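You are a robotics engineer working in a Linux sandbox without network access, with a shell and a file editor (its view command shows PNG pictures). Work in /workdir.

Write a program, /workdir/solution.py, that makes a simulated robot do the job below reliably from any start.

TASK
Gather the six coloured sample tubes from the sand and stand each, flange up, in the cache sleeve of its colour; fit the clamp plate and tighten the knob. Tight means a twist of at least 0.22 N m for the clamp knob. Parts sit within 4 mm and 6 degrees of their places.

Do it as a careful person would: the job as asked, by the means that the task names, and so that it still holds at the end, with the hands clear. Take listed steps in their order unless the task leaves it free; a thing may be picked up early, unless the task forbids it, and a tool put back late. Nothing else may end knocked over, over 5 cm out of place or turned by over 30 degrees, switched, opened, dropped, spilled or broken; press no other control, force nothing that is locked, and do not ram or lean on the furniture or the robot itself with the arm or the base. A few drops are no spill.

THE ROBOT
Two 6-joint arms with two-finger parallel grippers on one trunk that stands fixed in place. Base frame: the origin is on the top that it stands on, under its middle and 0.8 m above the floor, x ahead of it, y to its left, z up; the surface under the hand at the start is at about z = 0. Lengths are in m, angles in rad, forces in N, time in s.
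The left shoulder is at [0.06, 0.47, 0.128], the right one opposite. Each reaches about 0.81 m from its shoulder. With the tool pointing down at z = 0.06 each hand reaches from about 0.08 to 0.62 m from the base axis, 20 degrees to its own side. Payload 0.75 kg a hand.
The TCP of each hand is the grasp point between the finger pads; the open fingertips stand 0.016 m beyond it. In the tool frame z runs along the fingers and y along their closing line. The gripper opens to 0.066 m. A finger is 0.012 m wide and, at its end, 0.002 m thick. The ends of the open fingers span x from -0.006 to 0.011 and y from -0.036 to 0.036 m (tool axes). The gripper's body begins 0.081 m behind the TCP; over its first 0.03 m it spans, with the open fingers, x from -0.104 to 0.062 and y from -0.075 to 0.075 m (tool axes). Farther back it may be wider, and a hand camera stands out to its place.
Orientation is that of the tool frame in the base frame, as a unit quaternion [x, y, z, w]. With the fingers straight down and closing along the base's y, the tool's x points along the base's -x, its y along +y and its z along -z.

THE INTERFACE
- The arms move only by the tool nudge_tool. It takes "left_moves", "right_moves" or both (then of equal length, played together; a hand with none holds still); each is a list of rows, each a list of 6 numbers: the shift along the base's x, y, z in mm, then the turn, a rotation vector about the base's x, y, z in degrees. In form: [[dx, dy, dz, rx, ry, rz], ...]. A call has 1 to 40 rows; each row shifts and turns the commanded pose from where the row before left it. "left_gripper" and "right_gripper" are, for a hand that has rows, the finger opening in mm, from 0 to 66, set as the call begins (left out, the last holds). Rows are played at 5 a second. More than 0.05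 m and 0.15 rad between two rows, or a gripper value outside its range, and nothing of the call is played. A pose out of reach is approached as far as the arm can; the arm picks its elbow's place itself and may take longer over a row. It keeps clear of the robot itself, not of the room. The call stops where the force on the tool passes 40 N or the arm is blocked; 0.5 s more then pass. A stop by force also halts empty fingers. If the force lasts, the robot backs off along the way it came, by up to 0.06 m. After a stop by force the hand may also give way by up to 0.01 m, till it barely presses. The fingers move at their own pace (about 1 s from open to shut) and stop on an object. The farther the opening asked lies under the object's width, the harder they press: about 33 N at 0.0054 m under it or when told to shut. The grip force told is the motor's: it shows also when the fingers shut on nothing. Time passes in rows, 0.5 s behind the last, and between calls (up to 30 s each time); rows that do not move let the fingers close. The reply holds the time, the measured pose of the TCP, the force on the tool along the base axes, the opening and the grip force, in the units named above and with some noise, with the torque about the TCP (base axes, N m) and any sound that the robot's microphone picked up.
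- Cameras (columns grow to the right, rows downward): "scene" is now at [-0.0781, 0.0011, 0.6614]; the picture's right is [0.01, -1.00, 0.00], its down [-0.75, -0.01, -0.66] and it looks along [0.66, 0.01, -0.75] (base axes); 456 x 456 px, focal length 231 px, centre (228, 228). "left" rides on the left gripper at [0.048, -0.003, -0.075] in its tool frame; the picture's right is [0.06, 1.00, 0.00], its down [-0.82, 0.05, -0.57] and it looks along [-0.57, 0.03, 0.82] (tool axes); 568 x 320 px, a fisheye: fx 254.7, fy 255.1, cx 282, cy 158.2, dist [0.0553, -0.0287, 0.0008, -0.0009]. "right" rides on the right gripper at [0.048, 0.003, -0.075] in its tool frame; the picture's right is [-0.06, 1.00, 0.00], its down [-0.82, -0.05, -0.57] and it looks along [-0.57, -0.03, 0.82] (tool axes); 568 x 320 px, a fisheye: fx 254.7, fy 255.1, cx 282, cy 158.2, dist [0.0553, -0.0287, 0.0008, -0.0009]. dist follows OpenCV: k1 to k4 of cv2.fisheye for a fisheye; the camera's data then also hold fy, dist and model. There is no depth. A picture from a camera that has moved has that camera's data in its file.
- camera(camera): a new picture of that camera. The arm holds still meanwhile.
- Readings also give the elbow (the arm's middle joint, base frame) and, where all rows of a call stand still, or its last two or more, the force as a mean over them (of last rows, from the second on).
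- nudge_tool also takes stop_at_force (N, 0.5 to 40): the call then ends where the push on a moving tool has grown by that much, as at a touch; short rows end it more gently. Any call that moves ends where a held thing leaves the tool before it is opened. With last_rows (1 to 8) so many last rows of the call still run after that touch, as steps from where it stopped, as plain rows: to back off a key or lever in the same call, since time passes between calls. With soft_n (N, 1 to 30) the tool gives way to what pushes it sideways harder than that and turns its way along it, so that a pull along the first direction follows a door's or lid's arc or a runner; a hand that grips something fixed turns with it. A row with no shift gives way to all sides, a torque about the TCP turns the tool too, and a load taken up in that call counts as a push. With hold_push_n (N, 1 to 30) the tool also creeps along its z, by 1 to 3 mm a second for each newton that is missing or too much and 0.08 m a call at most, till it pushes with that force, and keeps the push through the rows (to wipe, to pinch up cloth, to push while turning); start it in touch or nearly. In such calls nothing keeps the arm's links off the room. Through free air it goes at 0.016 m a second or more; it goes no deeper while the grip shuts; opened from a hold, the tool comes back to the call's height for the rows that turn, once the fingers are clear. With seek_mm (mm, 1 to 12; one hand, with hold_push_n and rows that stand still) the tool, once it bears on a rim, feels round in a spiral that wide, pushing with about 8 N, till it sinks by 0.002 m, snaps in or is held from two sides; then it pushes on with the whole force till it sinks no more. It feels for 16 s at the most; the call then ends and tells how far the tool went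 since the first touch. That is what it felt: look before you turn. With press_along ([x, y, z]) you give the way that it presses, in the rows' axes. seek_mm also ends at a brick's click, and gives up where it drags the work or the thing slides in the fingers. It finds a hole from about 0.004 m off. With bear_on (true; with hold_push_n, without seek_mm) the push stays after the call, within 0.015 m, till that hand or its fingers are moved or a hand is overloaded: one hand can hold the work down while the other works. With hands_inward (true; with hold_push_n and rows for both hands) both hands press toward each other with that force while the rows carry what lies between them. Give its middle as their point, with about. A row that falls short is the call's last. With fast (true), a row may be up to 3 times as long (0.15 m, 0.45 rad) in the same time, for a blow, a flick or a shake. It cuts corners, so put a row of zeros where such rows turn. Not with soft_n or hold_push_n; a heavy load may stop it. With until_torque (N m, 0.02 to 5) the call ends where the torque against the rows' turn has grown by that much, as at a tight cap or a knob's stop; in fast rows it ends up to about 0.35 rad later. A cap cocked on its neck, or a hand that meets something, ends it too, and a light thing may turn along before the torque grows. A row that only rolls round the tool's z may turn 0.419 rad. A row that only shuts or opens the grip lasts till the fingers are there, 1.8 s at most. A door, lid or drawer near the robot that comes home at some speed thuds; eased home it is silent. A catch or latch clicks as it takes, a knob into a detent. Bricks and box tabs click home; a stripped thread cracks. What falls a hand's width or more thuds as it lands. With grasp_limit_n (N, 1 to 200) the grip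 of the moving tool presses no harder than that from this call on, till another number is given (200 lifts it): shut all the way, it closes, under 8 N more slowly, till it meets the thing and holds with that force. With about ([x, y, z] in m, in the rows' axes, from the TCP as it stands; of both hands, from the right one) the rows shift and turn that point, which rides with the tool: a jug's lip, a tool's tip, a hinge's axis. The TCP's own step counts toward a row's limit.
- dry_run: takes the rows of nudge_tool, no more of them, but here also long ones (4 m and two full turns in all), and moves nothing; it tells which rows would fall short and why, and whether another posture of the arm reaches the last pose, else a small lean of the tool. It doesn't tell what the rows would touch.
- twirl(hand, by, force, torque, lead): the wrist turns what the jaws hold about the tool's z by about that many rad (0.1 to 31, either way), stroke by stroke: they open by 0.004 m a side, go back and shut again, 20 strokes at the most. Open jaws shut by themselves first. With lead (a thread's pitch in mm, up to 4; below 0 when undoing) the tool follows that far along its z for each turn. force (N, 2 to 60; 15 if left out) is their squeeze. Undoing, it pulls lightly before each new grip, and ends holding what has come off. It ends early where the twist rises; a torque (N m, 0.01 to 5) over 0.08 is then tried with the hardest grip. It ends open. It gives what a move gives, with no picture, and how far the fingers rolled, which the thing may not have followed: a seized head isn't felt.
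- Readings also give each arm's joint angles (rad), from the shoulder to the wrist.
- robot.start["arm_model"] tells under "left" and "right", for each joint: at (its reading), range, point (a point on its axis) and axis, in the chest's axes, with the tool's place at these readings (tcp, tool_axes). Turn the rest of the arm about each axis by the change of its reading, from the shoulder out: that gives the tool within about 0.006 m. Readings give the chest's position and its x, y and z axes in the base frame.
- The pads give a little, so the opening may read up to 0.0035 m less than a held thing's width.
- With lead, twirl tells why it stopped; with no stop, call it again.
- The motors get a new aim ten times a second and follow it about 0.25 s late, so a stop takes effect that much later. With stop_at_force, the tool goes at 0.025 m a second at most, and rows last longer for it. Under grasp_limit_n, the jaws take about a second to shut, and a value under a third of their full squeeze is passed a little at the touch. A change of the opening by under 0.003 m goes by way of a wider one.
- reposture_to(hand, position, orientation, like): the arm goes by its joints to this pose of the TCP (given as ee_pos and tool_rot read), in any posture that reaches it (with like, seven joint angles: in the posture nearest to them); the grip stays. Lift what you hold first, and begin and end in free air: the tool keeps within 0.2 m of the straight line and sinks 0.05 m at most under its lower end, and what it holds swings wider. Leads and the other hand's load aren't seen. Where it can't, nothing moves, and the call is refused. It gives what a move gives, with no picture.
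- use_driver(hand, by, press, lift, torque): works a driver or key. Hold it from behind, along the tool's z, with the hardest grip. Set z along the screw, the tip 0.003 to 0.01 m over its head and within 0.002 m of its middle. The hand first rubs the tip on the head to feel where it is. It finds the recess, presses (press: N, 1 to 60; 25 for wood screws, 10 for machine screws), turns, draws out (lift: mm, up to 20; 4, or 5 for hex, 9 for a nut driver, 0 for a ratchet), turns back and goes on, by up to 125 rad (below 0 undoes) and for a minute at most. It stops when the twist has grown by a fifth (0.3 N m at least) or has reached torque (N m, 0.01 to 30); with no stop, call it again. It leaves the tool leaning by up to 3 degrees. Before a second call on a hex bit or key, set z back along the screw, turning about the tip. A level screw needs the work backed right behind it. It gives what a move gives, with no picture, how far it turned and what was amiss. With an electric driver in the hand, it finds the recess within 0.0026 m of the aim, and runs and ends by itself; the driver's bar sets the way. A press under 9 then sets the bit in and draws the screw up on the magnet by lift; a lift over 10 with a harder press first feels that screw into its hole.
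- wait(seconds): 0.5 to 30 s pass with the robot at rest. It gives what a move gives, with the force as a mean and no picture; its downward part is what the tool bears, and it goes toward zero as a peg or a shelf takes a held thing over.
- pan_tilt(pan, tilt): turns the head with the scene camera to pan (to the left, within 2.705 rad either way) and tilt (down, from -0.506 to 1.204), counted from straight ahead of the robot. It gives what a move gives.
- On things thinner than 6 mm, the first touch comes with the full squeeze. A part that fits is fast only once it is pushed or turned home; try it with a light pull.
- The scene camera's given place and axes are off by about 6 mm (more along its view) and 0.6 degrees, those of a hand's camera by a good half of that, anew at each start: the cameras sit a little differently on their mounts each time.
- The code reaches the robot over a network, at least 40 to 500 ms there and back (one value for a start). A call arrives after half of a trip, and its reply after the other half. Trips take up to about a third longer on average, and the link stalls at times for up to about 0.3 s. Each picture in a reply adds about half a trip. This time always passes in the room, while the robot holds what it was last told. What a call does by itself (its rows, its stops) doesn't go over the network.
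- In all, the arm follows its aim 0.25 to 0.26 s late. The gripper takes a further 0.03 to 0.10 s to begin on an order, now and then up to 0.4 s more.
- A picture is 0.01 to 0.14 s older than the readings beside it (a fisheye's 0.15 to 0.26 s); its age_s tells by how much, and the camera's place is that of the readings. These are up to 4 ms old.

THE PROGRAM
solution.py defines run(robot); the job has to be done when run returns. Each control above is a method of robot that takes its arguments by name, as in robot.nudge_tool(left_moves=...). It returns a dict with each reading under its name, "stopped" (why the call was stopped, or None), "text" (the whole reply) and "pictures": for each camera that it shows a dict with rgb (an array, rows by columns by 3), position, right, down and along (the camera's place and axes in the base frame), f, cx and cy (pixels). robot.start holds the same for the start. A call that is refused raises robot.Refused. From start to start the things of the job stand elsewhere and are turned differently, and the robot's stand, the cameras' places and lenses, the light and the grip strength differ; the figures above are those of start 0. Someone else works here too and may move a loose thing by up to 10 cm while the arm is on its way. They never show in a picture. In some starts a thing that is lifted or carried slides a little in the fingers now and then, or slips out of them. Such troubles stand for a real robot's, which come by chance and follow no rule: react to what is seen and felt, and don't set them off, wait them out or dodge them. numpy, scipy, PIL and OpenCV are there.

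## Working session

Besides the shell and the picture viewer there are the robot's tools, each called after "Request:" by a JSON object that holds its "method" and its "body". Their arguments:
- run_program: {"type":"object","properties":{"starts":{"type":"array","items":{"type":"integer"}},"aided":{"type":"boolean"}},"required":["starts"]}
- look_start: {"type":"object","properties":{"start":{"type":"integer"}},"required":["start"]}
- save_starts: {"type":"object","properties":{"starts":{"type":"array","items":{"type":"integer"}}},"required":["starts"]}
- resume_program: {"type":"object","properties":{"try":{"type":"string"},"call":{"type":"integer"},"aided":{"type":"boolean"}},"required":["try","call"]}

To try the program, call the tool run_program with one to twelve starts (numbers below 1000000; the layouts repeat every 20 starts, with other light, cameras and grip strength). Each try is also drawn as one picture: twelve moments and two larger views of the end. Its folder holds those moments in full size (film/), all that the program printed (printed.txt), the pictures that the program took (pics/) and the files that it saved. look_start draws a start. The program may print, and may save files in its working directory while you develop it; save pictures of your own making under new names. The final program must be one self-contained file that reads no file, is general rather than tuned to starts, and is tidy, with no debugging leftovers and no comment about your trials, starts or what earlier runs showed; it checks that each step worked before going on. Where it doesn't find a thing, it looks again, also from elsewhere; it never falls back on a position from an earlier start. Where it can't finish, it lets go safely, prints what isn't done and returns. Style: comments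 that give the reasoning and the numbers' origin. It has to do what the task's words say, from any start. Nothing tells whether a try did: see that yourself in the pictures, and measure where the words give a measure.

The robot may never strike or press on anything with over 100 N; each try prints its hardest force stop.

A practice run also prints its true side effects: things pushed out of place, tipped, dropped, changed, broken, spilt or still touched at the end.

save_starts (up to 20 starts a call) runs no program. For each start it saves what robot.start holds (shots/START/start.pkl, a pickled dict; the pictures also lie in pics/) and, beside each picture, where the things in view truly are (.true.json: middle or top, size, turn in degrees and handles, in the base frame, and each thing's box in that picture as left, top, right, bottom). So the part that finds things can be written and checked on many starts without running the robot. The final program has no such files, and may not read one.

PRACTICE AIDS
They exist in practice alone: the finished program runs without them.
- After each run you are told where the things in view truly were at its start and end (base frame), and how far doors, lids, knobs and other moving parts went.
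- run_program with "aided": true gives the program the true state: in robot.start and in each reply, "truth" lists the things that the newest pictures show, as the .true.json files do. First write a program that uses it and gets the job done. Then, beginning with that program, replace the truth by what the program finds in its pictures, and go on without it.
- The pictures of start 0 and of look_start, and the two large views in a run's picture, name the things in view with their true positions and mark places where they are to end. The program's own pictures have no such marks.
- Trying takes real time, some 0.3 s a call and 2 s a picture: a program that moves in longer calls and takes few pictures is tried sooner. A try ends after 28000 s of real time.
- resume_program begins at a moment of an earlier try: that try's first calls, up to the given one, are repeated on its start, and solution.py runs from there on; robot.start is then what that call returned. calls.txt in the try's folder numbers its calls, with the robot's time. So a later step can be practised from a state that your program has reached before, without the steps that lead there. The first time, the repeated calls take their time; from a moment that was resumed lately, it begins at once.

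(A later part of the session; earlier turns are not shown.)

```bash
cd /workdir && cat build.sh && wc -l src/*.py dev/*.py && cat src/a_geometry.py src/b_things.py
```

```text
#!/bin/bash
# usage: build.sh            -> final solution;  build.sh dev/x.py -> with debug hooks and that run()
cd /workdir
if [ -z "$1" ]; then cat src/[0-9a-z]_*.py > solution.py; else cat src/[0-9a-z]_*.py dev/debug.py "$@" > solution.py; fi
python -m pyflakes solution.py 2>/dev/null | head; python -c "import ast;ast.parse(open('solution.py').read())"; wc -l solution.py
   203 src/a_geometry.py
    99 src/b_things.py
   336 src/c_vision.py
   147 src/d_arm.py
   138 src/e_cell.py
   180 src/f_sight.py
   135 src/g_hands.py
   183 src/h_tubes.py
   137 src/i_clamp.py
    40 src/k_job.py
    16 dev/a1.py
    18 dev/cal.py
    22 dev/col.py
    17 dev/dbg.py
   133 dev/debug.py
    23 dev/e1.py
    17 dev/e2.py
    11 dev/e3.py
    50 dev/exp_base.py
    13 dev/fake.py
    16 dev/geo.py
    61 dev/kin.py
     4 dev/m.py
     8 dev/m2.py
    12 dev/mont.py
    24 dev/t.py
    13 dev/t2.py
     8 dev/t3.py
     9 dev/t4.py
    12 dev/v1.py
     9 dev/v10.py
    10 dev/v11.py
     8 dev/v2.py
     7 dev/v3.py
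     8 dev/v4.py
    22 dev/v5.py
     6 dev/v6.py
    10 dev/v7.py
    13 dev/v8.py
     9 dev/v9.py
   124 dev/vis.py
    12 dev/x1.py
     5 dev/x2.py
    25 dev/x3.py
    29 dev/x4.py
    34 dev/x5.py
     5 dev/x6.py
    21 dev/x7.py
  2442 total
import functools
import itertools
import math

import cv2
import numpy as np
from scipy.optimize import least_squares
from scipy.spatial import ConvexHull
from scipy.spatial.transform import Rotation

MM = 0.001
DEG = math.pi / 180
UP = np.array([0.0, 0.0, 1.0])


class Trouble(Exception):
    """A step did not work; the caller may look again and retry."""


# ---------------------------------------------------------------- poses (4 x 4 matrices)

def unit(v):
    return np.asarray(v, float) / (np.linalg.norm(v) + 1e-12)


def turn(v):
    """Rotation matrix of a rotation vector."""
    x, y, z = v
    a = math.sqrt(x * x + y * y + z * z) + 1e-12
    k = np.array([[0, -z, y], [z, 0, -x], [-y, x, 0]]) / a
    return np.eye(3) + math.sin(a) * k + (1 - math.cos(a)) * k @ k


def rotvec(rot):
    return Rotation.from_matrix(rot).as_rotvec()


def pose(rot=np.eye(3), at=(0, 0, 0)):
    T = np.eye(4)
    T[:3, :3], T[:3, 3] = rot, at
    return T


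def inverse(T):
    return pose(T[:3, :3].T, -T[:3, 3] @ T[:3, :3])


def apply(T, points):
    return np.asarray(points) @ T[:3, :3].T + T[:3, 3]


def shift(x=0.0, y=0.0, z=0.0):
    return pose(at=(x, y, z))


def spin(angle):
    return pose(turn((0, 0, angle)))


def small(d):
    """The pose made of a shift d[:3] and a rotation vector d[3:6]."""
    return pose(turn(d[3:6]), d[:3])


def frame(z, x, at=(0, 0, 0)):
    """The pose with this z axis and its x axis as near to x as can be."""
    z = unit(z)
    x = unit(x - z * np.dot(x, z))
    return pose(np.c_[x, np.cross(z, x), z], at)


def heading(azimuth, pitch=0.0):
    """Unit vector along an azimuth, dipping under the horizon by pitch."""
    return np.array([math.cos(azimuth) * math.cos(pitch), math.sin(azimuth) * math.cos(pitch), -math.sin(pitch)])


def aimed(azimuth, pitch, at=(0, 0, 0)):
    """Tool pose along heading(azimuth, pitch), jaws closing level, hand camera underneath."""
    return frame(heading(azimuth, pitch), heading(azimuth, pitch + 90 * DEG), at)


def between(A, B, part):
    return pose(turn(part * rotvec(B[:3, :3] @ A[:3, :3].T)) @ A[:3, :3], A[:3, 3] + part * (B[:3, 3] - A[:3, 3]))


def lean(T):
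    """Angle between a pose's z axis and the vertical."""
    return math.acos(np.clip(T[2, 2], -1, 1))


def ramp(x, zero, one):
    return np.clip((x - zero) / (one - zero), 0, 1)


# ---------------------------------------------------------------- the arms

# Links and ranges of robot.start["arm_model"], turned back to zero angles. The ranges are cut by
# 0.1 to 0.2 rad for the joints' zero errors, and the wrist keeps 0.3 rad from its straight,
# singular posture, through which nudge_tool does not follow.
SIDE = {"left": 1, "right": -1}
UPPER_ARM, FOREARM, HAND = np.array([0.0595, 0.0, 0.3]), 0.3, 0.1998
LOW = np.array([0.0, -1.7, 0.50, -2.8, 0.30, -2.75])
HIGH = np.array([1.9, 1.12, 2.9, 2.8, 2.10, 2.75])


def shoulder(hand):
    return np.array([0.06, 0.47 * SIDE[hand], 0.128])


def forward(hand, q):
    """Tool pose, elbow and wrist centre at the joint angles q."""
    s = SIDE[hand]
    base = turn((0, 0, -s * q[0]))
    elbow = shoulder(hand) + base @ turn((0, q[1], 0)) @ UPPER_ARM
    rot = base @ turn((0, q[1] + q[2], 0))
    wrist = elbow + FOREARM * rot[:, 2]
    rot = rot @ turn((0, 0, -s * q[3])) @ turn((0, q[4], 0)) @ turn((0, 0, -s * q[5]))
    return pose(rot, wrist + HAND * rot[:, 2]), elbow, wrist


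def tool_at(hand, q):
    return forward(hand, q)[0]


def solve(hand, T, slack=0.0):
    """Joint angles for a tool pose (elbow up, wrist bent down), or None if out of range."""
    s = SIDE[hand]
    w = T[:3, 3] - HAND * T[:3, 2] - shoulder(hand)
    upper, kink = np.linalg.norm(UPPER_ARM), math.atan2(UPPER_ARM[0], UPPER_ARM[2])
    c = (w @ w - upper ** 2 - FOREARM ** 2) / (2 * upper * FOREARM)
    if abs(c) > 1:
        return None
    bend, azimuth = math.acos(c), math.atan2(w[1], w[0])
    q2 = (math.atan2(math.hypot(w[0], w[1]), w[2]) - kink
          - math.atan2(FOREARM * math.sin(bend), upper + FOREARM * c))
    m = (turn((0, 0, azimuth)) @ turn((0, q2 + bend + kink, 0))).T @ T[:3, :3]
    q = np.array([-s * azimuth, q2, bend + kink, -s * math.atan2(m[1, 2], m[0, 2]),
                  math.acos(np.clip(m[2, 2], -1, 1)), -s * math.atan2(m[2, 1], -m[2, 0])])
    return q if np.all((q >= LOW - slack) & (q <= HIGH + slack)) else None


def leeway(q):
    """How far the nearest joint is from the end of its working range."""
    return min((q - LOW).min(), (HIGH - q).min())


class Hull:
    """Convex piece of the gripper, from boxes (x0, x1, y0, y1, z) in mm that it is stretched over."""

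    def __init__(self, *sections):
        self.corners = MM * np.array([(x, y, s[4]) for s in sections for x in s[:2] for y in s[2:4]], float)
        self.planes = np.unique(ConvexHull(self.corners).equations.round(6), axis=0)

    def distance(self, points):
        return (points @ self.planes[:, :3].T + self.planes[:, 3]).max(1)

    def cuts(self, origin, points):
        """Which of the lines from origin to the points pass through the piece."""
        start = self.planes[:, :3] @ origin + self.planes[:, 3]
        rate = (points - origin) @ self.planes[:, :3].T + 1e-12
        t = -start / rate
        return np.where(rate < 0, t, 0).max(1, initial=0) < np.where(rate > 0, t, 1).min(1, initial=1)


# The gripper in tool axes: the task's figures, completed from side views by the other hand's camera.
FINGERS = {s: Hull((-6, 11, 0, 3 * s, 16), (-27, 33, 0, 28 * s, -47), (-21, 21, 0, 30 * s, -73)) for s in (1, -1)}
HOUSING = [Hull((-23, 23, -76, 76, -73), (-23, 23, -76, 76, -101)),
           Hull((20, 64, -10, 10, -73), (20, 64, -10, 10, -97)),
           Hull((-115, -35, -28, 28, -96), (-115, -35, -28, 28, -140)),
           Hull((-38, 38, -38, 38, -101), (-38, 38, -38, 38, -225))]


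def gripper(T, opening):
    """The gripper's pieces with their poses."""
    return [(FINGERS[s], T @ shift(y=s * opening / 2)) for s in (1, -1)] + [(h, T) for h in HOUSING]


def beads(a, b, radius):
    """Balls (x, y, z, radius) that fill a rod from a to b."""
    n = 2 + int(np.linalg.norm(np.subtract(b, a)) / (0.9 * radius))
    return np.c_[np.linspace(a, b, n), np.full(n, radius)]


def moved(T, balls):
    return np.c_[apply(T, balls[:, :3]), balls[:, 3]]


def gap(balls, others):
    if not len(balls) or not len(others):
        return 1.0
    square = (balls[:, :3] ** 2).sum(1)[:, None] + (others[:, :3] ** 2).sum(1) - 2 * balls[:, :3] @ others[:, :3].T
    return (np.sqrt(np.maximum(square, 0)) - balls[:, 3:] - others[:, 3]).min()


def arm_balls(hand, q, opening):
    """A whole arm as an obstacle for the other one."""
    T, elbow, wrist = forward(hand, q)
    y = opening / 2
    rods = [((0, s * y, 0.01), (0, s * (y + 0.014), -0.04), 0.018) for s in (1, -1)]
    rods += [((0, -y - 0.014, -0.055), (0, y + 0.014, -0.055), 0.033), ((0, -0.06, -0.087), (0, 0.06, -0.087), 0.03),
             ((0.05, 0, -0.085), (-0.09, 0, -0.12), 0.034), ((0, 0, -0.1), (0, 0, -0.2), 0.05)]
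    return np.vstack([moved(T, np.vstack([beads(*r) for r in rods])),
                      beads(wrist, elbow, 0.045), beads(elbow, shoulder(hand), 0.05)])


# ---------------------------------------------------------------- the things, as stacks of cones

COLOURS = ["green", "blue", "purple", "red", "orange", "yellow"]  # the sleeves' order round the post
PAINTS = COLOURS + ["gold", "grey", "dark", "hole"]


class Shape:
    """Cut cones along z: (x, y, z0, z1, r0, r1) in mm, paint, and the weight of their edges in a fit."""

    def __init__(self, parts):
        self.size = MM * np.array([p[:6] for p in parts], float)
        self.paint = np.array([PAINTS.index(p[6]) for p in parts])
        self.weight = np.array([p[7] for p in parts], float)

    def points(self, part, along, angle):
        x, y, z0, z1, r0, r1 = self.size[part].T
        r = r0 + along * (r1 - r0)
        return np.c_[x + r * np.cos(angle), y + r * np.sin(angle), z0 + along * (z1 - z0)]

    def cast(self, eye, rays):
        """Distance to the first part that each ray meets (9 m for none), and that part."""
        x, y, z0, z1, r0, r1 = self.size.T
        slope = (r1 - r0) / (z1 - z0)
        ox, oy, r = eye[0] - x, eye[1] - y, r0 + slope * (eye[2] - z0)
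        dx, dy, dz = rays[:, :1], rays[:, 1:2], rays[:, 2:] + 1e-12
        a, b = dx * dx + dy * dy - (slope * dz) ** 2 + 1e-12, dx * ox + dy * oy - r * slope * dz
        root = b * b - a * (ox * ox + oy * oy - r * r)
        t = (-b - np.sqrt(np.maximum(root, 0))) / a
        z = eye[2] + t * dz
        t = np.where((root > 0) & (t > 0) & (z >= z0) & (z <= z1), t, 9.0)
        for level, radius in ((z0, r0), (z1, r1)):
            u = (level - eye[2]) / dz
            t = np.where((u > 0) & (u < t) & ((ox + u * dx) ** 2 + (oy + u * dy) ** 2 <= radius ** 2), u, t)
        return t.min(1), t.argmin(1)

    def outline(self, eye, density):
        """Samples (part, along, angle, is a flank) on rims and flanks, density of them per radian of view."""
        rows = [np.zeros((0, 4))]
        for k in np.flatnonzero(self.weight):
            x, y, z0, z1, r0, r1 = self.size[k]
            view = eye - (x, y, (z0 + z1) / 2)
            per_m, aside = density / np.linalg.norm(view), math.hypot(view[0], view[1]) + 1e-9
            for end, r in ((0, r0), (1, r1))[int(z1 - z0 < 0.3 * MM):]:
                n = int(np.clip(2 * math.pi * r * per_m, 10, 160))
                rows.append(np.c_[np.full(n, k), np.full(n, end), np.arange(n) * 2 * math.pi / n, np.zeros(n)])
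            c = (r0 + (r1 - r0) * (eye[2] - z0) / (z1 - z0)) / aside
            n = int((z1 - z0) * per_m * aside / np.linalg.norm(view))
            for s in (1, -1) if abs(c) < 1 and n else ():
                angle = math.atan2(view[1], view[0]) + s * math.acos(c)
                rows.append(np.c_[np.full(n, k), (np.arange(n) + 0.5) / n, np.full(n, angle), np.ones(n)])
        part, along, angle, flank = np.vstack(rows).T
        return part.astype(int), along, angle, flank


# Sizes were measured by fitting these shapes to hand camera pictures, with the plate's 150 mm as the scale.
# The cache's origin is on the sand under the post, its x axis points to the green sleeve.
RING, FLOOR, MOUTH, SHOULDER, STUD_TOP = 60 * MM, 30 * MM, 147.8 * MM, 221 * MM, 267 * MM
SLEEVES = {c: RING * heading(i * 60 * DEG) for i, c in enumerate(COLOURS)}
CACHE = Shape([part for c, (x, y, _) in ((c, at / MM) for c, at in SLEEVES.items())
               for part in ((x, y, 128.4, 147.8, 17.2, 17.2, c, 1), (x, y, 34.9, 128.4, 14.4, 14.4, "grey", 0.5),
                            (x, y, 30, 34.9, 18.8, 18.8, c, 0.5))]
              + [(0, 0, 30, 221, 6, 6, "grey", 0.5), (0, 0, 221, 267, 3.6, 3.6, "grey", 0.5)])
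# A tube's origin is its tip, and z points to the flange.
TUBE_LENGTH = 195 * MM
TUBES = {c: Shape([(0, 0, 0, 4, 8, 11, "grey", 0.5), (0, 0, 4, 18, 11, 11, "grey", 0.7),
                   (0, 0, 18, 24, 9.5, 9.5, "dark", 0.7), (0, 0, 24, 116, 10, 10, c, 1),
                   (0, 0, 116, 130, 9.5, 9.5, "dark", 0.7), (0, 0, 130, 143, 13.5, 13.5, c, 1),
                   (0, 0, 143, 148, 9.5, 9.5, "dark", 0), (0, 0, 148, 151, 13, 13, "grey", 0),
                   (0, 0, 151, 168, 13.5, 13.5, c, 1), (0, 0, 168, 183, 13, 13, "grey", 0.5),
                   (0, 0, 183, 195, 13, 20.5, "grey", 0.3)]) for c in COLOURS}
# The origins of plate and knob are the middles of their undersides.
PLATE_HEIGHT, KNOB_HEIGHT = 20 * MM, 24 * MM
PLATE = Shape([(0, 0, 0, 4, 75, 75, "gold", 1), (0, 0, 4, 20, 16, 16, "gold", 1),
               (0, 0, 20, 20.1, 4.5, 4.5, "hole", 1)])
KNOB = Shape([(0, 0, 0, 8, 12, 12, "dark", 1), (0, 0, 8, 24, 20, 20, "dark", 1), (0, 0, 24, 24.1, 4, 4, "hole", 1)])
SHAPES = {**TUBES, "plate": PLATE, "knob": KNOB}


def disc_balls(x, y, z, radius, ball):
    rings = np.arange(radius - ball, -ball / 2, -1.6 * ball)
    return np.array([(x + r * math.cos(a), y + r * math.sin(a), z, ball) for r in rings
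                     for a in np.linspace(0, 2 * math.pi, 1 + int(5 * abs(r) / ball), endpoint=False)])


# The same things as balls, for keeping clear of them. The cache's foot spans three circles.
FOOT = [(0, 0, 0.085), (0, 0.1675, 0.030), (-0.082, 0.087, 0.022)]
FOOT_BALLS = np.vstack([disc_balls(*(a + k * np.subtract(b, a))[:2], 0.015, a[2] + k * (b[2] - a[2]), 0.015)
                        for a, b, k in ((FOOT[0], FOOT[1], 0), (FOOT[0], FOOT[1], 0.6), (FOOT[0], FOOT[1], 1),
                                        (FOOT[2], FOOT[0], 0), (FOOT[2], FOOT[0], 0.3), (FOOT[2], FOOT[1], 0.4))])
SLEEVE_BALLS = {c: np.vstack([beads(at + FLOOR * UP, at + (MOUTH - 0.015) * UP, 0.017),
                              disc_balls(at[0], at[1], MOUTH - 0.005, 0.018, 0.005)]) for c, at in SLEEVES.items()}
POST_BALLS = beads(FLOOR * UP, (STUD_TOP - 0.005) * UP, 0.0065)
TUBE_BALLS = np.vstack([beads(0.011 * UP, 0.125 * UP, 0.011), beads(0.135 * UP, 0.18 * UP, 0.014),
                        disc_balls(0, 0, 0.190, 0.021, 0.005)])
BALLS = {**{c: TUBE_BALLS for c in COLOURS},
         "plate": np.vstack([disc_balls(0, 0, -0.002, 0.076, 0.006), disc_balls(0, 0, 0.012, 0.016, 0.008)]),
         "knob": np.vstack([disc_balls(0, 0, z, 0.021, 0.007) for z in (0.007, 0.017)])}
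```

```bash
cd /workdir && cat src/c_vision.py
```

```text
# ---------------------------------------------------------------- pictures

# Per paint: hue, the hue errors that count fully and not at all, the saturations that count not at all
# and fully, the least brightness. The sand shares the hue of orange, so that one needs the most saturation,
# and the sand's glow on the black fingers keeps the warm colours from being told in deep shadow.
HUES = {"red": (356, 9, 15, 0.35, 0.55, 0.1), "orange": (28, 10, 15, 0.5, 0.65, 0.1),
        "yellow": (52, 10, 16, 0.3, 0.5, 0.1), "green": (130, 30, 45, 0.2, 0.4, 0.04),
        "blue": (220, 14, 22, 0.35, 0.55, 0.07), "purple": (275, 24, 34, 0.25, 0.45, 0.07)}


def likeness(rgb):
    """For each of PAINTS, how much each colour looks like it (0 to 1)."""
    hsv = cv2.cvtColor(np.ascontiguousarray(rgb, np.float32).reshape(-1, 1, 3), cv2.COLOR_RGB2HSV)
    h, s, v = np.moveaxis(hsv.reshape(rgb.shape), -1, 0)

    def off(hue):
        return np.abs((h - hue + 180) % 360 - 180)

    maps = [ramp(off(hue), none, full) * ramp(s, s0, s1) * ramp(v, dim, 2.2 * dim)
            for hue, full, none, s0, s1, dim in (HUES[c] for c in COLOURS)]
    grey = np.where(off(30) < 45, ramp(s, 0.32, 0.14), ramp(s, 0.5, 0.3)) * ramp(v, 0.15, 0.3)
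    # The plate is yellow metal: it mirrors the sand as a deep orange, and glare drives its green to the limit.
    gold = np.max([maps[-1], ramp(off(38), 16, 10) * ramp(s, 0.65, 0.8) * ramp(v, 0.1, 0.22), ramp(rgb[..., 1], 0.93, 0.98)], 0)
    dark, hole = ramp(v, 0.62, 0.35) * ramp(s * v, 0.22, 0.12), ramp(v, 0.7, 0.4)
    return np.stack(maps + [gold, grey, dark, hole]).astype(np.float32)


def sample(image, uv):
    flat = np.asarray(uv, np.float32).reshape(-1, uv.shape[-2], 2)
    values = cv2.remap(image, flat, None, cv2.INTER_LINEAR, borderMode=cv2.BORDER_REPLICATE)
    return values.reshape(uv.shape[:-1] + image.shape[2:])


class Lens:
    """Pinhole or fisheye projection between camera axes and pixels."""

    def __init__(self, data):
        self.focal = np.array([data["f"], data.get("fy", data["f"])])
        self.centre = np.array([data["cx"], data["cy"]])
        self.bend = np.r_[np.asarray(data["dist"])[::-1], 1.0] if "dist" in data else None
        self.size = np.array(data["rgb"].shape[1::-1])

    def pixels(self, points):
        if self.bend is None:
            return self.centre + self.focal * points[..., :2] / np.maximum(points[..., 2:], 1e-3)
        r = np.linalg.norm(points[..., :2], axis=-1, keepdims=True) + 1e-12
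        angle = np.arctan2(r, points[..., 2:])
        return self.centre + self.focal * points[..., :2] / r * angle * np.polyval(self.bend, angle ** 2)

    def rays(self, uv):
        xy = (uv - self.centre) / self.focal
        r = np.linalg.norm(xy, axis=-1, keepdims=True) + 1e-12
        angle = np.arctan(r)
        if self.bend is not None:
            for _ in range(6):
                angle = r / np.polyval(self.bend, angle ** 2)
        return np.concatenate([np.sin(angle) * xy / r, np.cos(angle)], -1)

    def shows(self, points, border=3):
        """Which points fall into the picture; a fisheye's corners are black from 60 degrees off its axis."""
        uv = self.pixels(points)
        ahead = points[..., 2] > 0.5 * np.linalg.norm(points, axis=-1)
        return ahead & np.all((uv > border) & (uv < self.size - 1 - border), -1)


def told_pose(data):
    return pose(np.c_[data["right"], data["down"], data["along"]], data["position"])


def hidden(pieces, eye, points):
    """Which points the gripper pieces hide from the eye."""
    mask = np.zeros(len(points), bool)
    for hull, T in pieces:
        back = inverse(T)
        mask |= hull.cuts(apply(back, eye), apply(back, points))
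    return mask


def first_hit(bodies, eye, rays):
    """Distance, paint and body (-1 for none) that each ray meets first among the (shape, pose) bodies."""
    far, paint, body = np.full(len(rays), 9.0), np.full(len(rays), -1), np.full(len(rays), -1)
    for i, (shape, T) in enumerate(bodies):
        t, part = shape.cast(apply(inverse(T), eye), rays @ T[:3, :3])
        nearer = t < far
        far[nearer], paint[nearer], body[nearer] = t[nearer], shape.paint[part[nearer]], i
    return far, paint, body


class View:
    """A camera's lens and pose, with the gripper pieces that may be in its way."""

    def __init__(self, lens, camera, pieces):
        self.lens, self.camera, self.pieces = lens, camera, pieces

    def look_from(self, camera):
        """Correct the camera's pose; the grippers keep their places in the picture."""
        change = camera @ inverse(self.camera)
        self.camera, self.pieces = camera, [(hull, change @ T) for hull, T in self.pieces]

    def pixels(self, points):
        return self.lens.pixels(apply(inverse(self.camera), points))

    def rays(self, uv):
        return self.lens.rays(uv) @ self.camera[:3, :3].T

    def sees(self, points, bodies=(), depth=3 * MM):
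        """Which points are in the picture and at most depth behind the surface of a body."""
        eye = self.camera[:3, 3]
        ok = self.lens.shows(apply(inverse(self.camera), points))
        ok[ok] = ~hidden(self.pieces, eye, points[ok])
        far = np.linalg.norm(points[ok] - eye, axis=1)
        ok[ok] = first_hit(bodies, eye, (points[ok] - eye) / far[:, None])[0] > far - depth
        return ok


class Picture(View):
    def __init__(self, data, camera, pieces):
        super().__init__(Lens(data), camera, pieces)
        self.rgb = data["rgb"].astype(np.float32) / 255
        self.like = likeness(self.rgb)


class Edges:
    """Points on one body's outline where the paint changes, each with the three likeliest edges near it."""

    def __init__(self, picture, bodies, index, reach):
        shape, T = bodies[index]
        eye = picture.camera[:3, 3]
        part, along, angle, flank = shape.outline(apply(inverse(T), eye), picture.lens.focal[0] / 2.5)
        local = shape.points(part, along, angle)
        keep = picture.sees(apply(T, local), bodies)
        part, along, angle, flank, local = (a[keep] for a in (part, along, angle, flank, local))
        uv = picture.pixels(apply(T, local))
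        tangent = picture.pixels(apply(T, shape.points(part, along + flank * 1e-3, angle + (1 - flank) * 1e-3))) - uv
        tangent /= np.linalg.norm(tangent, axis=1, keepdims=True) + 1e-12
        normal = np.c_[tangent[:, 1], -tangent[:, 0]]
        # An edge is of use only with one paint for 1.5 px on either side of it.
        a2, a, b, b2 = (first_hit(bodies, eye, picture.rays(uv + e * normal))[1] for e in (-1.5, -0.3, 0.3, 1.5))
        own = shape.paint[part]
        normal[b == own] *= -1
        keep = (a != b) & (a == a2) & (b == b2) & ((a == own) | (b == own))
        beyond = np.where(b == own, a, b)[keep]
        self.local, self.uv, self.normal = local[keep], uv[keep], normal[keep]
        self.weight, self.paint, self.free = shape.weight[part[keep]], own[keep], beyond < 0
        self.offset = self.score = np.zeros((0, 3))
        if keep.any():
            self.search(picture, tangent[keep], beyond, reach)

    def search(self, picture, tangent, beyond, reach):
        """Score each peak of contrast along the normals by the paints 2 px before and behind it."""
        s = np.arange(-reach - 2, reach + 2.01, 0.5)
        line = self.uv[:, None] + s[:, None] * self.normal[:, None]
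        profile = sum(sample(picture.rgb, line + e * tangent[:, None]) for e in (-1, 0, 1)) / 3
        like, rows = likeness(profile), np.arange(len(line))
        inner, outer = like[self.paint, rows], np.where(self.free[:, None], 1, like[beyond, rows])
        g = np.linalg.norm(profile[:, 2:] - profile[:, :-2], axis=2)
        g = (g[:, :-2] + 2 * g[:, 1:-1] + g[:, 2:]) / 4
        g0, g1, g2 = g[:, 1:-3], g[:, 2:-2], g[:, 3:-1]
        # A colour has to end at its edge; grey may go on as bright sand, and a hole lies in a dark knob.
        ends = np.array([1.0] * len(COLOURS) + [0.9, 0.8, 0.8, 0.0])[self.paint, None]
        score = (((g1 > g0) & (g1 >= g2)) * g1 / (g1 + 0.05) * (0.05 + inner[:, :-8])
                 * (1.05 - ends * inner[:, 8:]) * (0.3 + 0.7 * outer[:, 8:]))
        offset = s[4:-4] + np.clip(0.25 * (g0 - g2) / np.minimum(g0 - 2 * g1 + g2, -1e-6), -0.5, 0.5)
        best = np.argsort(-score, 1)[:, :3]
        self.offset, self.score = np.take_along_axis(offset, best, 1), np.take_along_axis(score, best, 1)

    def match(self, at, blur):
        """The offset that each point is drawn to from at, and how firmly."""
        p = self.score * np.exp(-0.5 * ((self.offset - at[:, None]) / blur) ** 2)
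        total = p.sum(1)
        return (p * self.offset).sum(1) / (total + 1e-12), self.weight * total / (total + 0.1)


class Fit:
    """Least squares fit of outlines to a picture's edges.

    place(x) gives the camera's pose and the (shape, pose) bodies for the unknowns x, which are drawn to zero
    with the standard deviations spread. The first count bodies are fitted, the rest only hide things.
    Each body has one more unknown, the width by which blur and glare swell its outline.
    """

    def __init__(self, picture, place, spread, count=1, reaches=(10, 6, 3, 3)):
        n = len(spread)
        prior = np.diag(np.r_[spread, [0.5] * count] ** -2.0)
        x = np.zeros(n + count)
        for reach in reaches:
            camera, bodies = place(x[:n])
            picture.look_from(camera)
            edges = [Edges(picture, bodies, i, reach) for i in range(count)]
            slopes = [np.zeros((len(e.uv), n + count)) for e in edges]
            for k in range(n):
                camera, bodies = place(x[:n] + 1e-5 * np.eye(n)[k])
                for e, J, (_, T) in zip(edges, slopes, bodies):
                    uv = picture.lens.pixels(apply(inverse(camera) @ T, e.local))
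                    J[:, k] = ((uv - e.uv) * e.normal).sum(1) / 1e-5
            for i, (e, J) in enumerate(zip(edges, slopes)):
                J[:, n + i] = e.free
            start = np.r_[x[:n], np.zeros(count)]
            for blur in np.geomspace(reach / 2, max(0.7, reach / 6), 8):
                info, pull = np.zeros_like(prior), np.zeros(n + count)
                for e, J in zip(edges, slopes):
                    target, weight = e.match(J @ (x - start), blur)
                    # Neighbouring points err alike, so five of them count as one.
                    weighted = J.T * weight / (5 * blur ** 2)
                    info += weighted @ J
                    pull += weighted @ (target + J @ start)
                x = np.linalg.solve(info + prior, pull)
        self.x = x[:n]
        self.camera, self.bodies = place(self.x)
        picture.look_from(self.camera)
        self.covariance = np.linalg.inv(info + prior)[:n, :n]
        # Per body: how many outline points found their edge, and which share of those in view that is.
        self.found = [e.match(J @ (x - start), 0.8)[1].sum() for e, J in zip(edges, slopes)]
        self.share = [found / (e.weight.sum() + 5) for found, e in zip(self.found, edges)]


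def swing_onto(picture, bodies, span=60):
    """Turn the camera by up to span pixels, so that the bodies' colours fall on the picture's."""
    v, u = np.mgrid[0:picture.lens.size[1]:2, 0:picture.lens.size[0]:2]
    uv = np.stack([u, v], -1).reshape(-1, 2).astype(float)
    paint = first_hit(bodies, picture.camera[:3, 3], picture.rays(uv))[1].reshape(u.shape)
    pad, total = span // 2, np.zeros((span + 1, span + 1))
    for i in range(len(COLOURS)):
        mask = (paint == i).astype(np.float32)
        image = np.pad(picture.like[i, ::2, ::2], pad)
        template = 1.5 * mask - 0.5 * cv2.dilate(mask, np.ones((5, 5)))
        total += cv2.matchTemplate(image, template, cv2.TM_CCORR) / (mask.sum() + 30)
    coloured = ((paint >= 0) & (paint < len(COLOURS))).ravel()
    if coloured.any():
        middle = uv[coloured].mean(0)
        seen = middle + 2 * (np.array(np.unravel_index(total.argmax(), total.shape))[::-1] - pad)
        picture.look_from(picture.camera @ pose(turn(np.cross(*picture.lens.rays(np.array([seen, middle]))))))


def best_covering(picture, shape, poses):
    """Of many poses, the one whose coloured parts cover most of that colour and least else in the picture."""
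    paint = shape.paint.min()
    v, u = np.mgrid[2:picture.lens.size[1]:5, 2:picture.lens.size[0]:5].reshape(2, -1)
    rays = picture.rays(np.c_[u, v].astype(float))
    gain = picture.like[paint, v, u] - 0.4 * ramp(picture.rgb[v, u].max(1), 0.08, 0.2)  # deep shadow tells nothing
    return max(poses, key=lambda T: gain[first_hit([(shape, T)], picture.camera[:3, 3], rays)[1] == paint].sum())


class Plan:
    """The picture redrawn as seen from above, for things at height z within the arms' working area."""

    CELL = 3.5 * MM

    def __init__(self, picture, z, bodies=()):
        x, y = np.meshgrid(np.arange(0.1, 0.72, self.CELL), np.arange(-0.54, 0.54, self.CELL), indexing="ij")
        self.points = np.stack([x, y, np.full_like(x, z)], -1)
        self.picture, self.uv = picture, picture.pixels(self.points)
        coarse = self.points[::2, ::2]
        seen = picture.sees(coarse.reshape(-1, 3), bodies).reshape(coarse.shape[:2])
        self.seen = np.kron(seen, np.ones((2, 2)))[:x.shape[0], :x.shape[1]].astype(np.float32)

    @classmethod
    def stencil(cls, radius):
        n = int(radius / cls.CELL)
        return np.mgrid[-n:n + 1, -n:n + 1] * cls.CELL

    def paint(self, name):
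        return sample(self.picture.like[PAINTS.index(name)], self.uv) * self.seen

    @staticmethod
    def contrast(image, inner, outer):
        """For each cell, the image's mean under the inner stencil less that under the outer one."""
        return cv2.filter2D(image, -1, (inner / inner.sum() - outer / outer.sum()).astype(np.float32))

    def peaks(self, score, count):
        """The cells of the highest peaks that lie at least 40 mm apart."""
        tops = np.argwhere((score == cv2.dilate(score, np.ones((23, 23)))) & (score > 0.12))
        return sorted(map(tuple, tops), key=lambda cell: -score[cell])[:count]


def spot_cache(picture):
    """Rough pose of the cache, where the six collars' colours form their ring, or None."""
    plan = Plan(picture, MOUTH - 8 * MM)
    r = np.hypot(*Plan.stencil(0.035))
    blobs = {c: np.clip(Plan.contrast(plan.paint(c), r < 0.017, (r > 0.026) & (r < 0.035)), 0, 0.6) for c in COLOURS}
    yaws = np.arange(0, 360, 4) * DEG
    scores = np.array([sum(np.roll(blobs[c], -np.round(apply(spin(yaw), at)[:2] / Plan.CELL).astype(int), (0, 1))
                           for c, at in SLEEVES.items()) for yaw in yaws])
    k, i, j = np.unravel_index(scores.argmax(), scores.shape)
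    # A collar scores 0.6 at most, so this takes three of them.
    return shift(*plan.points[i, j, :2]) @ spin(yaws[k]) if scores.max() > 1.4 else None


def lying(x, y, yaw):
    """A tube with its middle at x, y: it rests on its 11 mm tip and 20.5 mm flange, so it rises by 3 degrees."""
    return frame(heading(yaw, -3 * DEG), -UP, (x, y, 16 * MM)) @ shift(z=-TUBE_LENGTH / 2)


def spot_tube(plan, colour, count):
    """Rough poses of a lying tube by its coloured stretches, each with the flange at either end."""
    x, y = Plan.stencil(0.105)
    shape, image, yaws, scores = TUBES[colour], plan.paint(colour), np.arange(0, 360, 6) * DEG, []
    painted = shape.size[shape.paint == PAINTS.index(colour)]
    for yaw in yaws:
        along = x * math.cos(yaw) + y * math.sin(yaw) + TUBE_LENGTH / 2
        aside = np.abs(y * math.cos(yaw) - x * math.sin(yaw))
        mask = sum((along > z0) & (along < z1) & (aside < r) for _, _, z0, z1, r, _ in painted)
        scores.append(Plan.contrast(image, mask, (along > 0) & (along < TUBE_LENGTH) & (aside < 0.024) & (mask == 0)))
    scores = np.array(scores)
    poses = []
    for cell in plan.peaks(scores.max(0), count):
        near = np.linalg.norm(plan.points - plan.points[cell], axis=2) < 0.05
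        best = scores[:, cell[0], cell[1]].argmax()
        for k in (best, (best + len(yaws) // 2) % len(yaws)):
            poses.append(lying(*plan.points[near][scores[k][near].argmax(), :2], yaws[k]))
    return poses


def spot_disc(plan, paint, radius, count):
    """Rough middles of round patches of one paint in the plan's plane."""
    r = np.hypot(*Plan.stencil(radius + 0.015))
    score = Plan.contrast(plan.paint(paint), r < radius, (r > radius + 0.005) & (r < radius + 0.015))
    return [plan.points[cell] for cell in plan.peaks(score, count)]


def fit_thing(picture, shape, guess, spread, others=(), reaches=(10, 6, 3, 3)):
    """Pose of one thing with the camera's pose taken as known.

    spread: shifts in m along the base's axes, then turns about them round the thing's middle.
    """
    middle = shift(*apply(guess, shape.size[:, 3].max() / 2 * UP))
    camera = picture.camera
    return Fit(picture, lambda x: (camera, [(shape, middle @ small(x) @ inverse(middle) @ guess), *others]),
               spread, 1, reaches)


def fit_camera(picture, camera, bodies, spread, reaches=(10, 6, 3, 3)):
    """Pose of the camera from the first body, whose pose is taken as known."""
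    return Fit(picture, lambda x: (camera @ small(x), bodies), np.repeat(spread, 3), 1, reaches)
```

```bash
cd /workdir && cat src/d_arm.py src/e_cell.py
```

```text
# ---------------------------------------------------------------- moving an arm

OPEN = 66 * MM
# Half the width of each joint's dead band: the aim has to lead by this much before friction lets go.
PLAY = np.array([4, 9, 5.5, 4, 3, 5]) * 1e-3
# About how far hand and load move for each radian of a joint.
LEVER = np.array([0.55, 0.55, 0.45, 0.25, 0.3, 0.15])
# Points of the tool frame by which an error of the hand's pose is judged.
SPAN = 0.04 * np.array([[1, 0, 0], [-0.5, 0.87, 0], [-0.5, -0.87, 0]])


class Link:
    """The robot's calls, keeping the newest readings."""

    def __init__(self, robot):
        self.robot, self.reply = robot, robot.start

    def call(self, name, **arguments):
        try:
            reply = getattr(self.robot, name)(**arguments)
        except self.robot.Refused as refusal:
            raise Trouble(f"{name} was refused: {refusal}") from None
        if "left_joint angles" in reply:
            self.reply = reply
        return reply


def rows_between(A, B):
    """Rows of nudge_tool from one pose to the next, split to keep under its 0.05 m and 0.15 rad."""
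    move, rot = B[:3, 3] - A[:3, 3], rotvec(B[:3, :3] @ A[:3, :3].T)
    n = 1 + int(max(np.linalg.norm(move) / 0.048, np.linalg.norm(rot) / 0.145))
    return [(np.r_[move / MM, rot / DEG] / n).tolist()] * n


def line(hand, A, B):
    """Joint angles along the straight line between two tool poses, or None if it leaves the arm's range."""
    n = 2 + int(max(np.linalg.norm(B[:3, 3] - A[:3, 3]) / 0.015, np.linalg.norm(rotvec(B[:3, :3] @ A[:3, :3].T)) / 0.06))
    path = [solve(hand, between(A, B, part), 0.07) for part in np.linspace(0, 1, n)]
    return None if any(q is None for q in path) else path


class Arm:
    """One arm. Its angles and poses are true ones: the readings plus the calibrated zero errors."""

    def __init__(self, link, hand):
        self.link, self.hand = link, hand
        self.zero = np.zeros(6)
        picture = link.reply["pictures"][hand]
        self.lens = Lens(picture)
        self.mount = self.told_mount = inverse(self.tool) @ told_pose(picture)
        self.aim = None  # the pose that the robot is commanded to, while that is known
        self.sag = np.zeros(6)  # where the joints rest, less their aims, with friction left out
        self.load = self.grip = None  # name of what it holds, and that thing's pose in the tool frame

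    def reading(self, name):
        return np.asarray(self.link.reply[f"{self.hand}_{name}"], float)

    @property
    def q(self):
        return np.delete(self.reading("joint angles"), 2) + self.zero  # the third reading belongs to no joint

    @property
    def tool(self):
        return tool_at(self.hand, self.q)

    @property
    def width(self):
        return float(self.reading("grip_width"))

    def sync(self):
        """In free air: learn the commanded pose again, which a stop or a search leaves unknown."""
        if self.aim is None:
            q = self.q - self.zero - self.sag
            T = tool_at(self.hand, q)
            self.link.call("reposture_to", hand=self.hand, position=T[:3, 3].tolist(), like=np.insert(q, 2, 0).tolist(),
                           orientation=Rotation.from_matrix(T[:3, :3]).as_quat().tolist())
            self.aim = T

    def nudge(self, rows, opening=None, **options):
        """Play rows; returns why they were stopped, or None."""
        if opening is not None:
            options[self.hand + "_gripper"] = float(opening / MM)
        for first in range(0, len(rows), 40):
            reply = self.link.call("nudge_tool", **{self.hand + "_moves": rows[first:first + 40]}, **options)
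            if reply["stopped"]:
                self.aim = None
                return reply["stopped"]
        return None

    def jaws(self, opening):
        self.nudge([[0] * 6], opening)

    def follow(self, path, pace=1.0, free=True, **options):
        """Go through the joint angles of path, at 0.17 m/s times pace; returns why it was stopped, or None.

        Each joint's aim leads by its dead band. It ends in the band's middle, where the joint does not creep.
        Where the hand moved freely, the error that is left corrects the sag for the next move.
        """
        corners = [self.q, *path]
        dense = np.vstack([np.linspace(a, b, 1 + int(np.abs(b - a).max() / 0.03), endpoint=False)
                           for a, b in zip(corners, corners[1:])] + [path[-1]])
        poses = [tool_at(self.hand, q) for q in dense]
        steps = [max(np.linalg.norm(B[:3, 3] - A[:3, 3]) / 0.034, np.linalg.norm(rotvec(B[:3, :3] @ A[:3, :3].T)) / 0.12,
                     np.abs(b - a).max() / 0.2) for A, B, a, b in zip(poses, poses[1:], dense, dense[1:])]
        length = np.r_[0, np.cumsum(steps)] / pace
        # The speed builds up and dies down over three rows, since the joints overshoot a sudden stop.
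        n = int(length[-1] + min(3.99, 2 + 4 * length[-1]))
        time = np.r_[0, np.cumsum(np.minimum(np.minimum(np.arange(n) + 0.5, n - 0.5 - np.arange(n)), 3))]
        goals = np.array([np.interp(time / time[-1] * length[-1], length, joint) for joint in dense.T]).T
        rate = np.diff(goals, axis=0) / np.diff(time)[:, None] * time[-1]
        way = np.clip(rate / 0.0015, -1, 1)
        aims = goals[1:] + way * PLAY
        aims = [tool_at(self.hand, q - self.zero - self.sag) for q in (*aims, aims[-1], aims[-1], goals[-1])]
        known = self.aim is not None
        start = self.aim if known else tool_at(self.hand, self.q - self.zero)  # a stop sets the aim to the reading
        self.aim = aims[-1] if known else None
        stopped = self.nudge([row for A, B in zip([start] + aims, aims) for row in rows_between(A, B)], **options)
        if free and known and not stopped:
            error = np.clip(-self.correction(poses[-1], SPAN), -0.02, 0.02)
            self.sag = np.clip(self.sag + 0.7 * np.abs(way[-1]) * error, -0.06, 0.06)
        return stopped

    def glide(self, T, pace=0.5, free=True, **options):
        """Go straight to a tool pose."""
        path = line(self.hand, self.tool, T)
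        if path is None:
            raise Trouble(f"the {self.hand} arm cannot go straight there")
        return self.follow(path, pace, free, **options)

    def miss(self, T, points=SPAN):
        """How far the worst of these points of the tool frame is from where the pose T has it."""
        return np.linalg.norm(apply(self.tool, points) - apply(T, points), axis=1).max()

    def correction(self, T, points):
        """Small joint steps that bring the points to their places; steps that hardly move them are left out."""
        now = apply(self.tool, points).ravel()
        J = np.array([apply(tool_at(self.hand, self.q + d), points).ravel() - now for d in 1e-6 * np.eye(6)]).T / 1e-6
        return np.linalg.solve(J.T @ J + 0.03 ** 2 * np.eye(6), J.T @ (apply(T, points).ravel() - now))

    def settle(self, T, within, points=SPAN, tries=5):
        """In free air: correct until these points of the tool frame are within so much of their places."""
        for _ in range(tries):
            if self.miss(T, points) < within or self.follow([self.q + self.correction(T, points)], 0.5):
                break
        return self.miss(T, points)


# ---------------------------------------------------------------- what stands where, and the ways round it

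MARGIN = 22 * MM  # kept clear on the way: friction and cut corners take the hand up to 10 mm off its path


class Cell:
    """The two arms with what is known of the things round them."""

    def __init__(self, robot):
        self.link = Link(robot)
        self.arms = [Arm(self.link, hand) for hand in SIDE]
        self.cache = None
        self.things = {}  # poses of the things that no hand holds
        self.done = set()  # the things that are in their places
        self.random = np.random.default_rng(0)

    def other(self, arm):
        return self.arms[1 - self.arms.index(arm)]

    def move_cache(self, T):
        """Take T as the cache's pose; what is in its place goes along."""
        change, self.cache = T @ inverse(self.cache), T
        for name in self.done:
            self.things[name] = change @ self.things[name]

    def bodies(self, without=None):
        """Shapes and poses of all that is known, the cache first."""
        held = {arm.load: arm.tool @ arm.grip for arm in self.arms if arm.load}
        return [(CACHE, self.cache)] + [(SHAPES[n], T) for n, T in {**self.things, **held}.items() if n != without]

    def obstacles(self, without=()):
        """Balls of the cache and of the things that no hand holds."""
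        if self.cache is None:
            return np.zeros((0, 4))
        fixed = {"foot": FOOT_BALLS, "post": POST_BALLS, **{c + " sleeve": b for c, b in SLEEVE_BALLS.items()}}
        return np.vstack([moved(self.cache, b) for n, b in fixed.items() if n not in without]
                         + [moved(T, BALLS[n]) for n, T in self.things.items() if n not in without])

    @staticmethod
    def balls_of(arm, q=None):
        q = arm.q if q is None else q
        load = [moved(tool_at(arm.hand, q) @ arm.grip, BALLS[arm.load])] if arm.load else []
        return np.vstack([arm_balls(arm.hand, q, arm.width)] + load)

    @staticmethod
    def room(hand, q, opening, balls, load=None, sand=0.0):
        """Least gap between an arm, with the balls of its load, and the obstacles, the sand and the bounds."""
        T, elbow, wrist = forward(hand, q)
        near = balls[np.linalg.norm(balls[:, :3] - apply(T, -0.09 * UP), axis=1) - balls[:, 3] < 0.22]
        gaps, points = [gap(beads(wrist, elbow, 0.04), balls)], []
        for hull, place in gripper(T, opening):
            gaps.append((hull.distance(apply(inverse(place), near[:, :3])) - near[:, 3]).min(initial=0.08))
            points.append(np.c_[apply(place, hull.corners), np.zeros(len(hull.corners))])
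        if load is not None:
            points.append(moved(T, load))
            gaps.append(gap(points[-1], balls))
        x, y, z, r = np.vstack(points).T
        # The head's mast stands behind the hands, and gear up to 0.25 m high beyond the shoulders.
        bounds = np.minimum(np.hypot(x, y) - 0.09, np.maximum(0.5 - np.abs(y), z - 0.25))
        return min(*gaps, (np.minimum(z - sand, bounds) - r).min())

    def route(self, arm, goal, balls, opening):
        """Corners of a clear way in joint space (two random trees grown toward each other), or None."""
        load = moved(arm.grip, BALLS[arm.load]) if arm.load else None
        ends = np.array([arm.q, goal])
        spare = np.array([self.room(arm.hand, q, opening, balls, load) for q in ends])

        def length(a, b):
            return np.linalg.norm((b - a) * LEVER, axis=-1)

        def reach(a, b):
            """The last clear point from a toward b. Close to tight ends, less than the margin has to do."""
            part, last = 0.0, a
            while True:
                q = a + min(part, 1) * (b - a)
                need = min(MARGIN, (spare - 3 * MM + 0.12 * length(ends, q)).min())
                room = self.room(arm.hand, q, opening, balls, load)
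                if room < need:
                    return last
                if part >= 1:
                    return b
                part, last = part + max(8 * MM, 0.7 * (room - need)) / (length(a, b) + 1e-9), q

        def grow(tree, target):
            near = min(tree, key=lambda branch: length(branch[-1], target))
            tree.append(near + [reach(near[-1], target)])
            return tree[-1][-1]

        trees, target = ([[ends[0]]], [[goal]]), goal
        for round_ in range(300):
            one, two = trees[::1 if round_ % 2 == 0 else -1]
            tip = grow(one, target)
            if grow(two, tip) is tip:
                break
            scatter = self.random.normal(size=6) * (0.03 + 0.002 * round_) / LEVER
            target = np.clip(ends[0] + self.random.random() * (goal - ends[0]) + scatter, LOW, HIGH)
        else:
            return None
        path = trees[0][-1] + trees[1][-1][-2::-1]
        for _ in range(30):  # cut corners between random points of the way
            if len(path) > 2:
                i, j = sorted(self.random.choice(len(path) - 1, 2, replace=False))
                a, b = (path[k] + self.random.choice([0, 1, self.random.random()]) * (path[k + 1] - path[k]) for k in (i, j))
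                if reach(a, b) is b:
                    path = path[:i + 1] + [a, b] + path[j + 1:]
                    path = path[:1] + [q for p, q in zip(path, path[1:]) if length(p, q) > 1e-6]
        return path[1:] or [goal]

    def travel(self, arm, goal, opening=None, later=()):
        """Take an arm through free air to the angles goal. The other arm makes way, also for the angles later."""
        other, width = self.other(arm), max(arm.width, opening or 0)
        arm.sync()
        if not other.load and any(gap(self.balls_of(arm, q), self.balls_of(other)) < 0.03 for q in (goal, *later)):
            self.park(other)
        for last in (False, True):
            # The robot keeps its arms apart by a margin of its own, which must not cut a move short.
            path = self.route(arm, goal, np.vstack([self.obstacles(), self.balls_of(other) + (0, 0, 0, 0.01)]), width)
            if path is not None:
                break
            if last or other.load:
                raise Trouble(f"no clear way for the {arm.hand} arm")
            self.park(other)
        stopped = arm.follow(path, 0.8 if arm.load else 1.0, opening=opening)
        if stopped or np.abs((arm.q - goal) * LEVER).max() > 0.03:
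            arm.aim = None
            raise Trouble(f"the {arm.hand} arm did not get there: {stopped}")

    def park(self, arm):
        """Rest the hand high on its own side, out of the other's way and of the head camera's view."""
        side = SIDE[arm.hand]
        goal = solve(arm.hand, aimed(-side * 40 * DEG, 90 * DEG, (0.25, side * 0.33, 0.3)))
        if np.abs(arm.q - goal).max() > 0.1:
            arm.sync()
            path = self.route(arm, goal, np.vstack([self.obstacles(), self.balls_of(self.other(arm))]), arm.width)
            if path is None or arm.follow(path):
                raise Trouble(f"the {arm.hand} arm cannot get clear")
```

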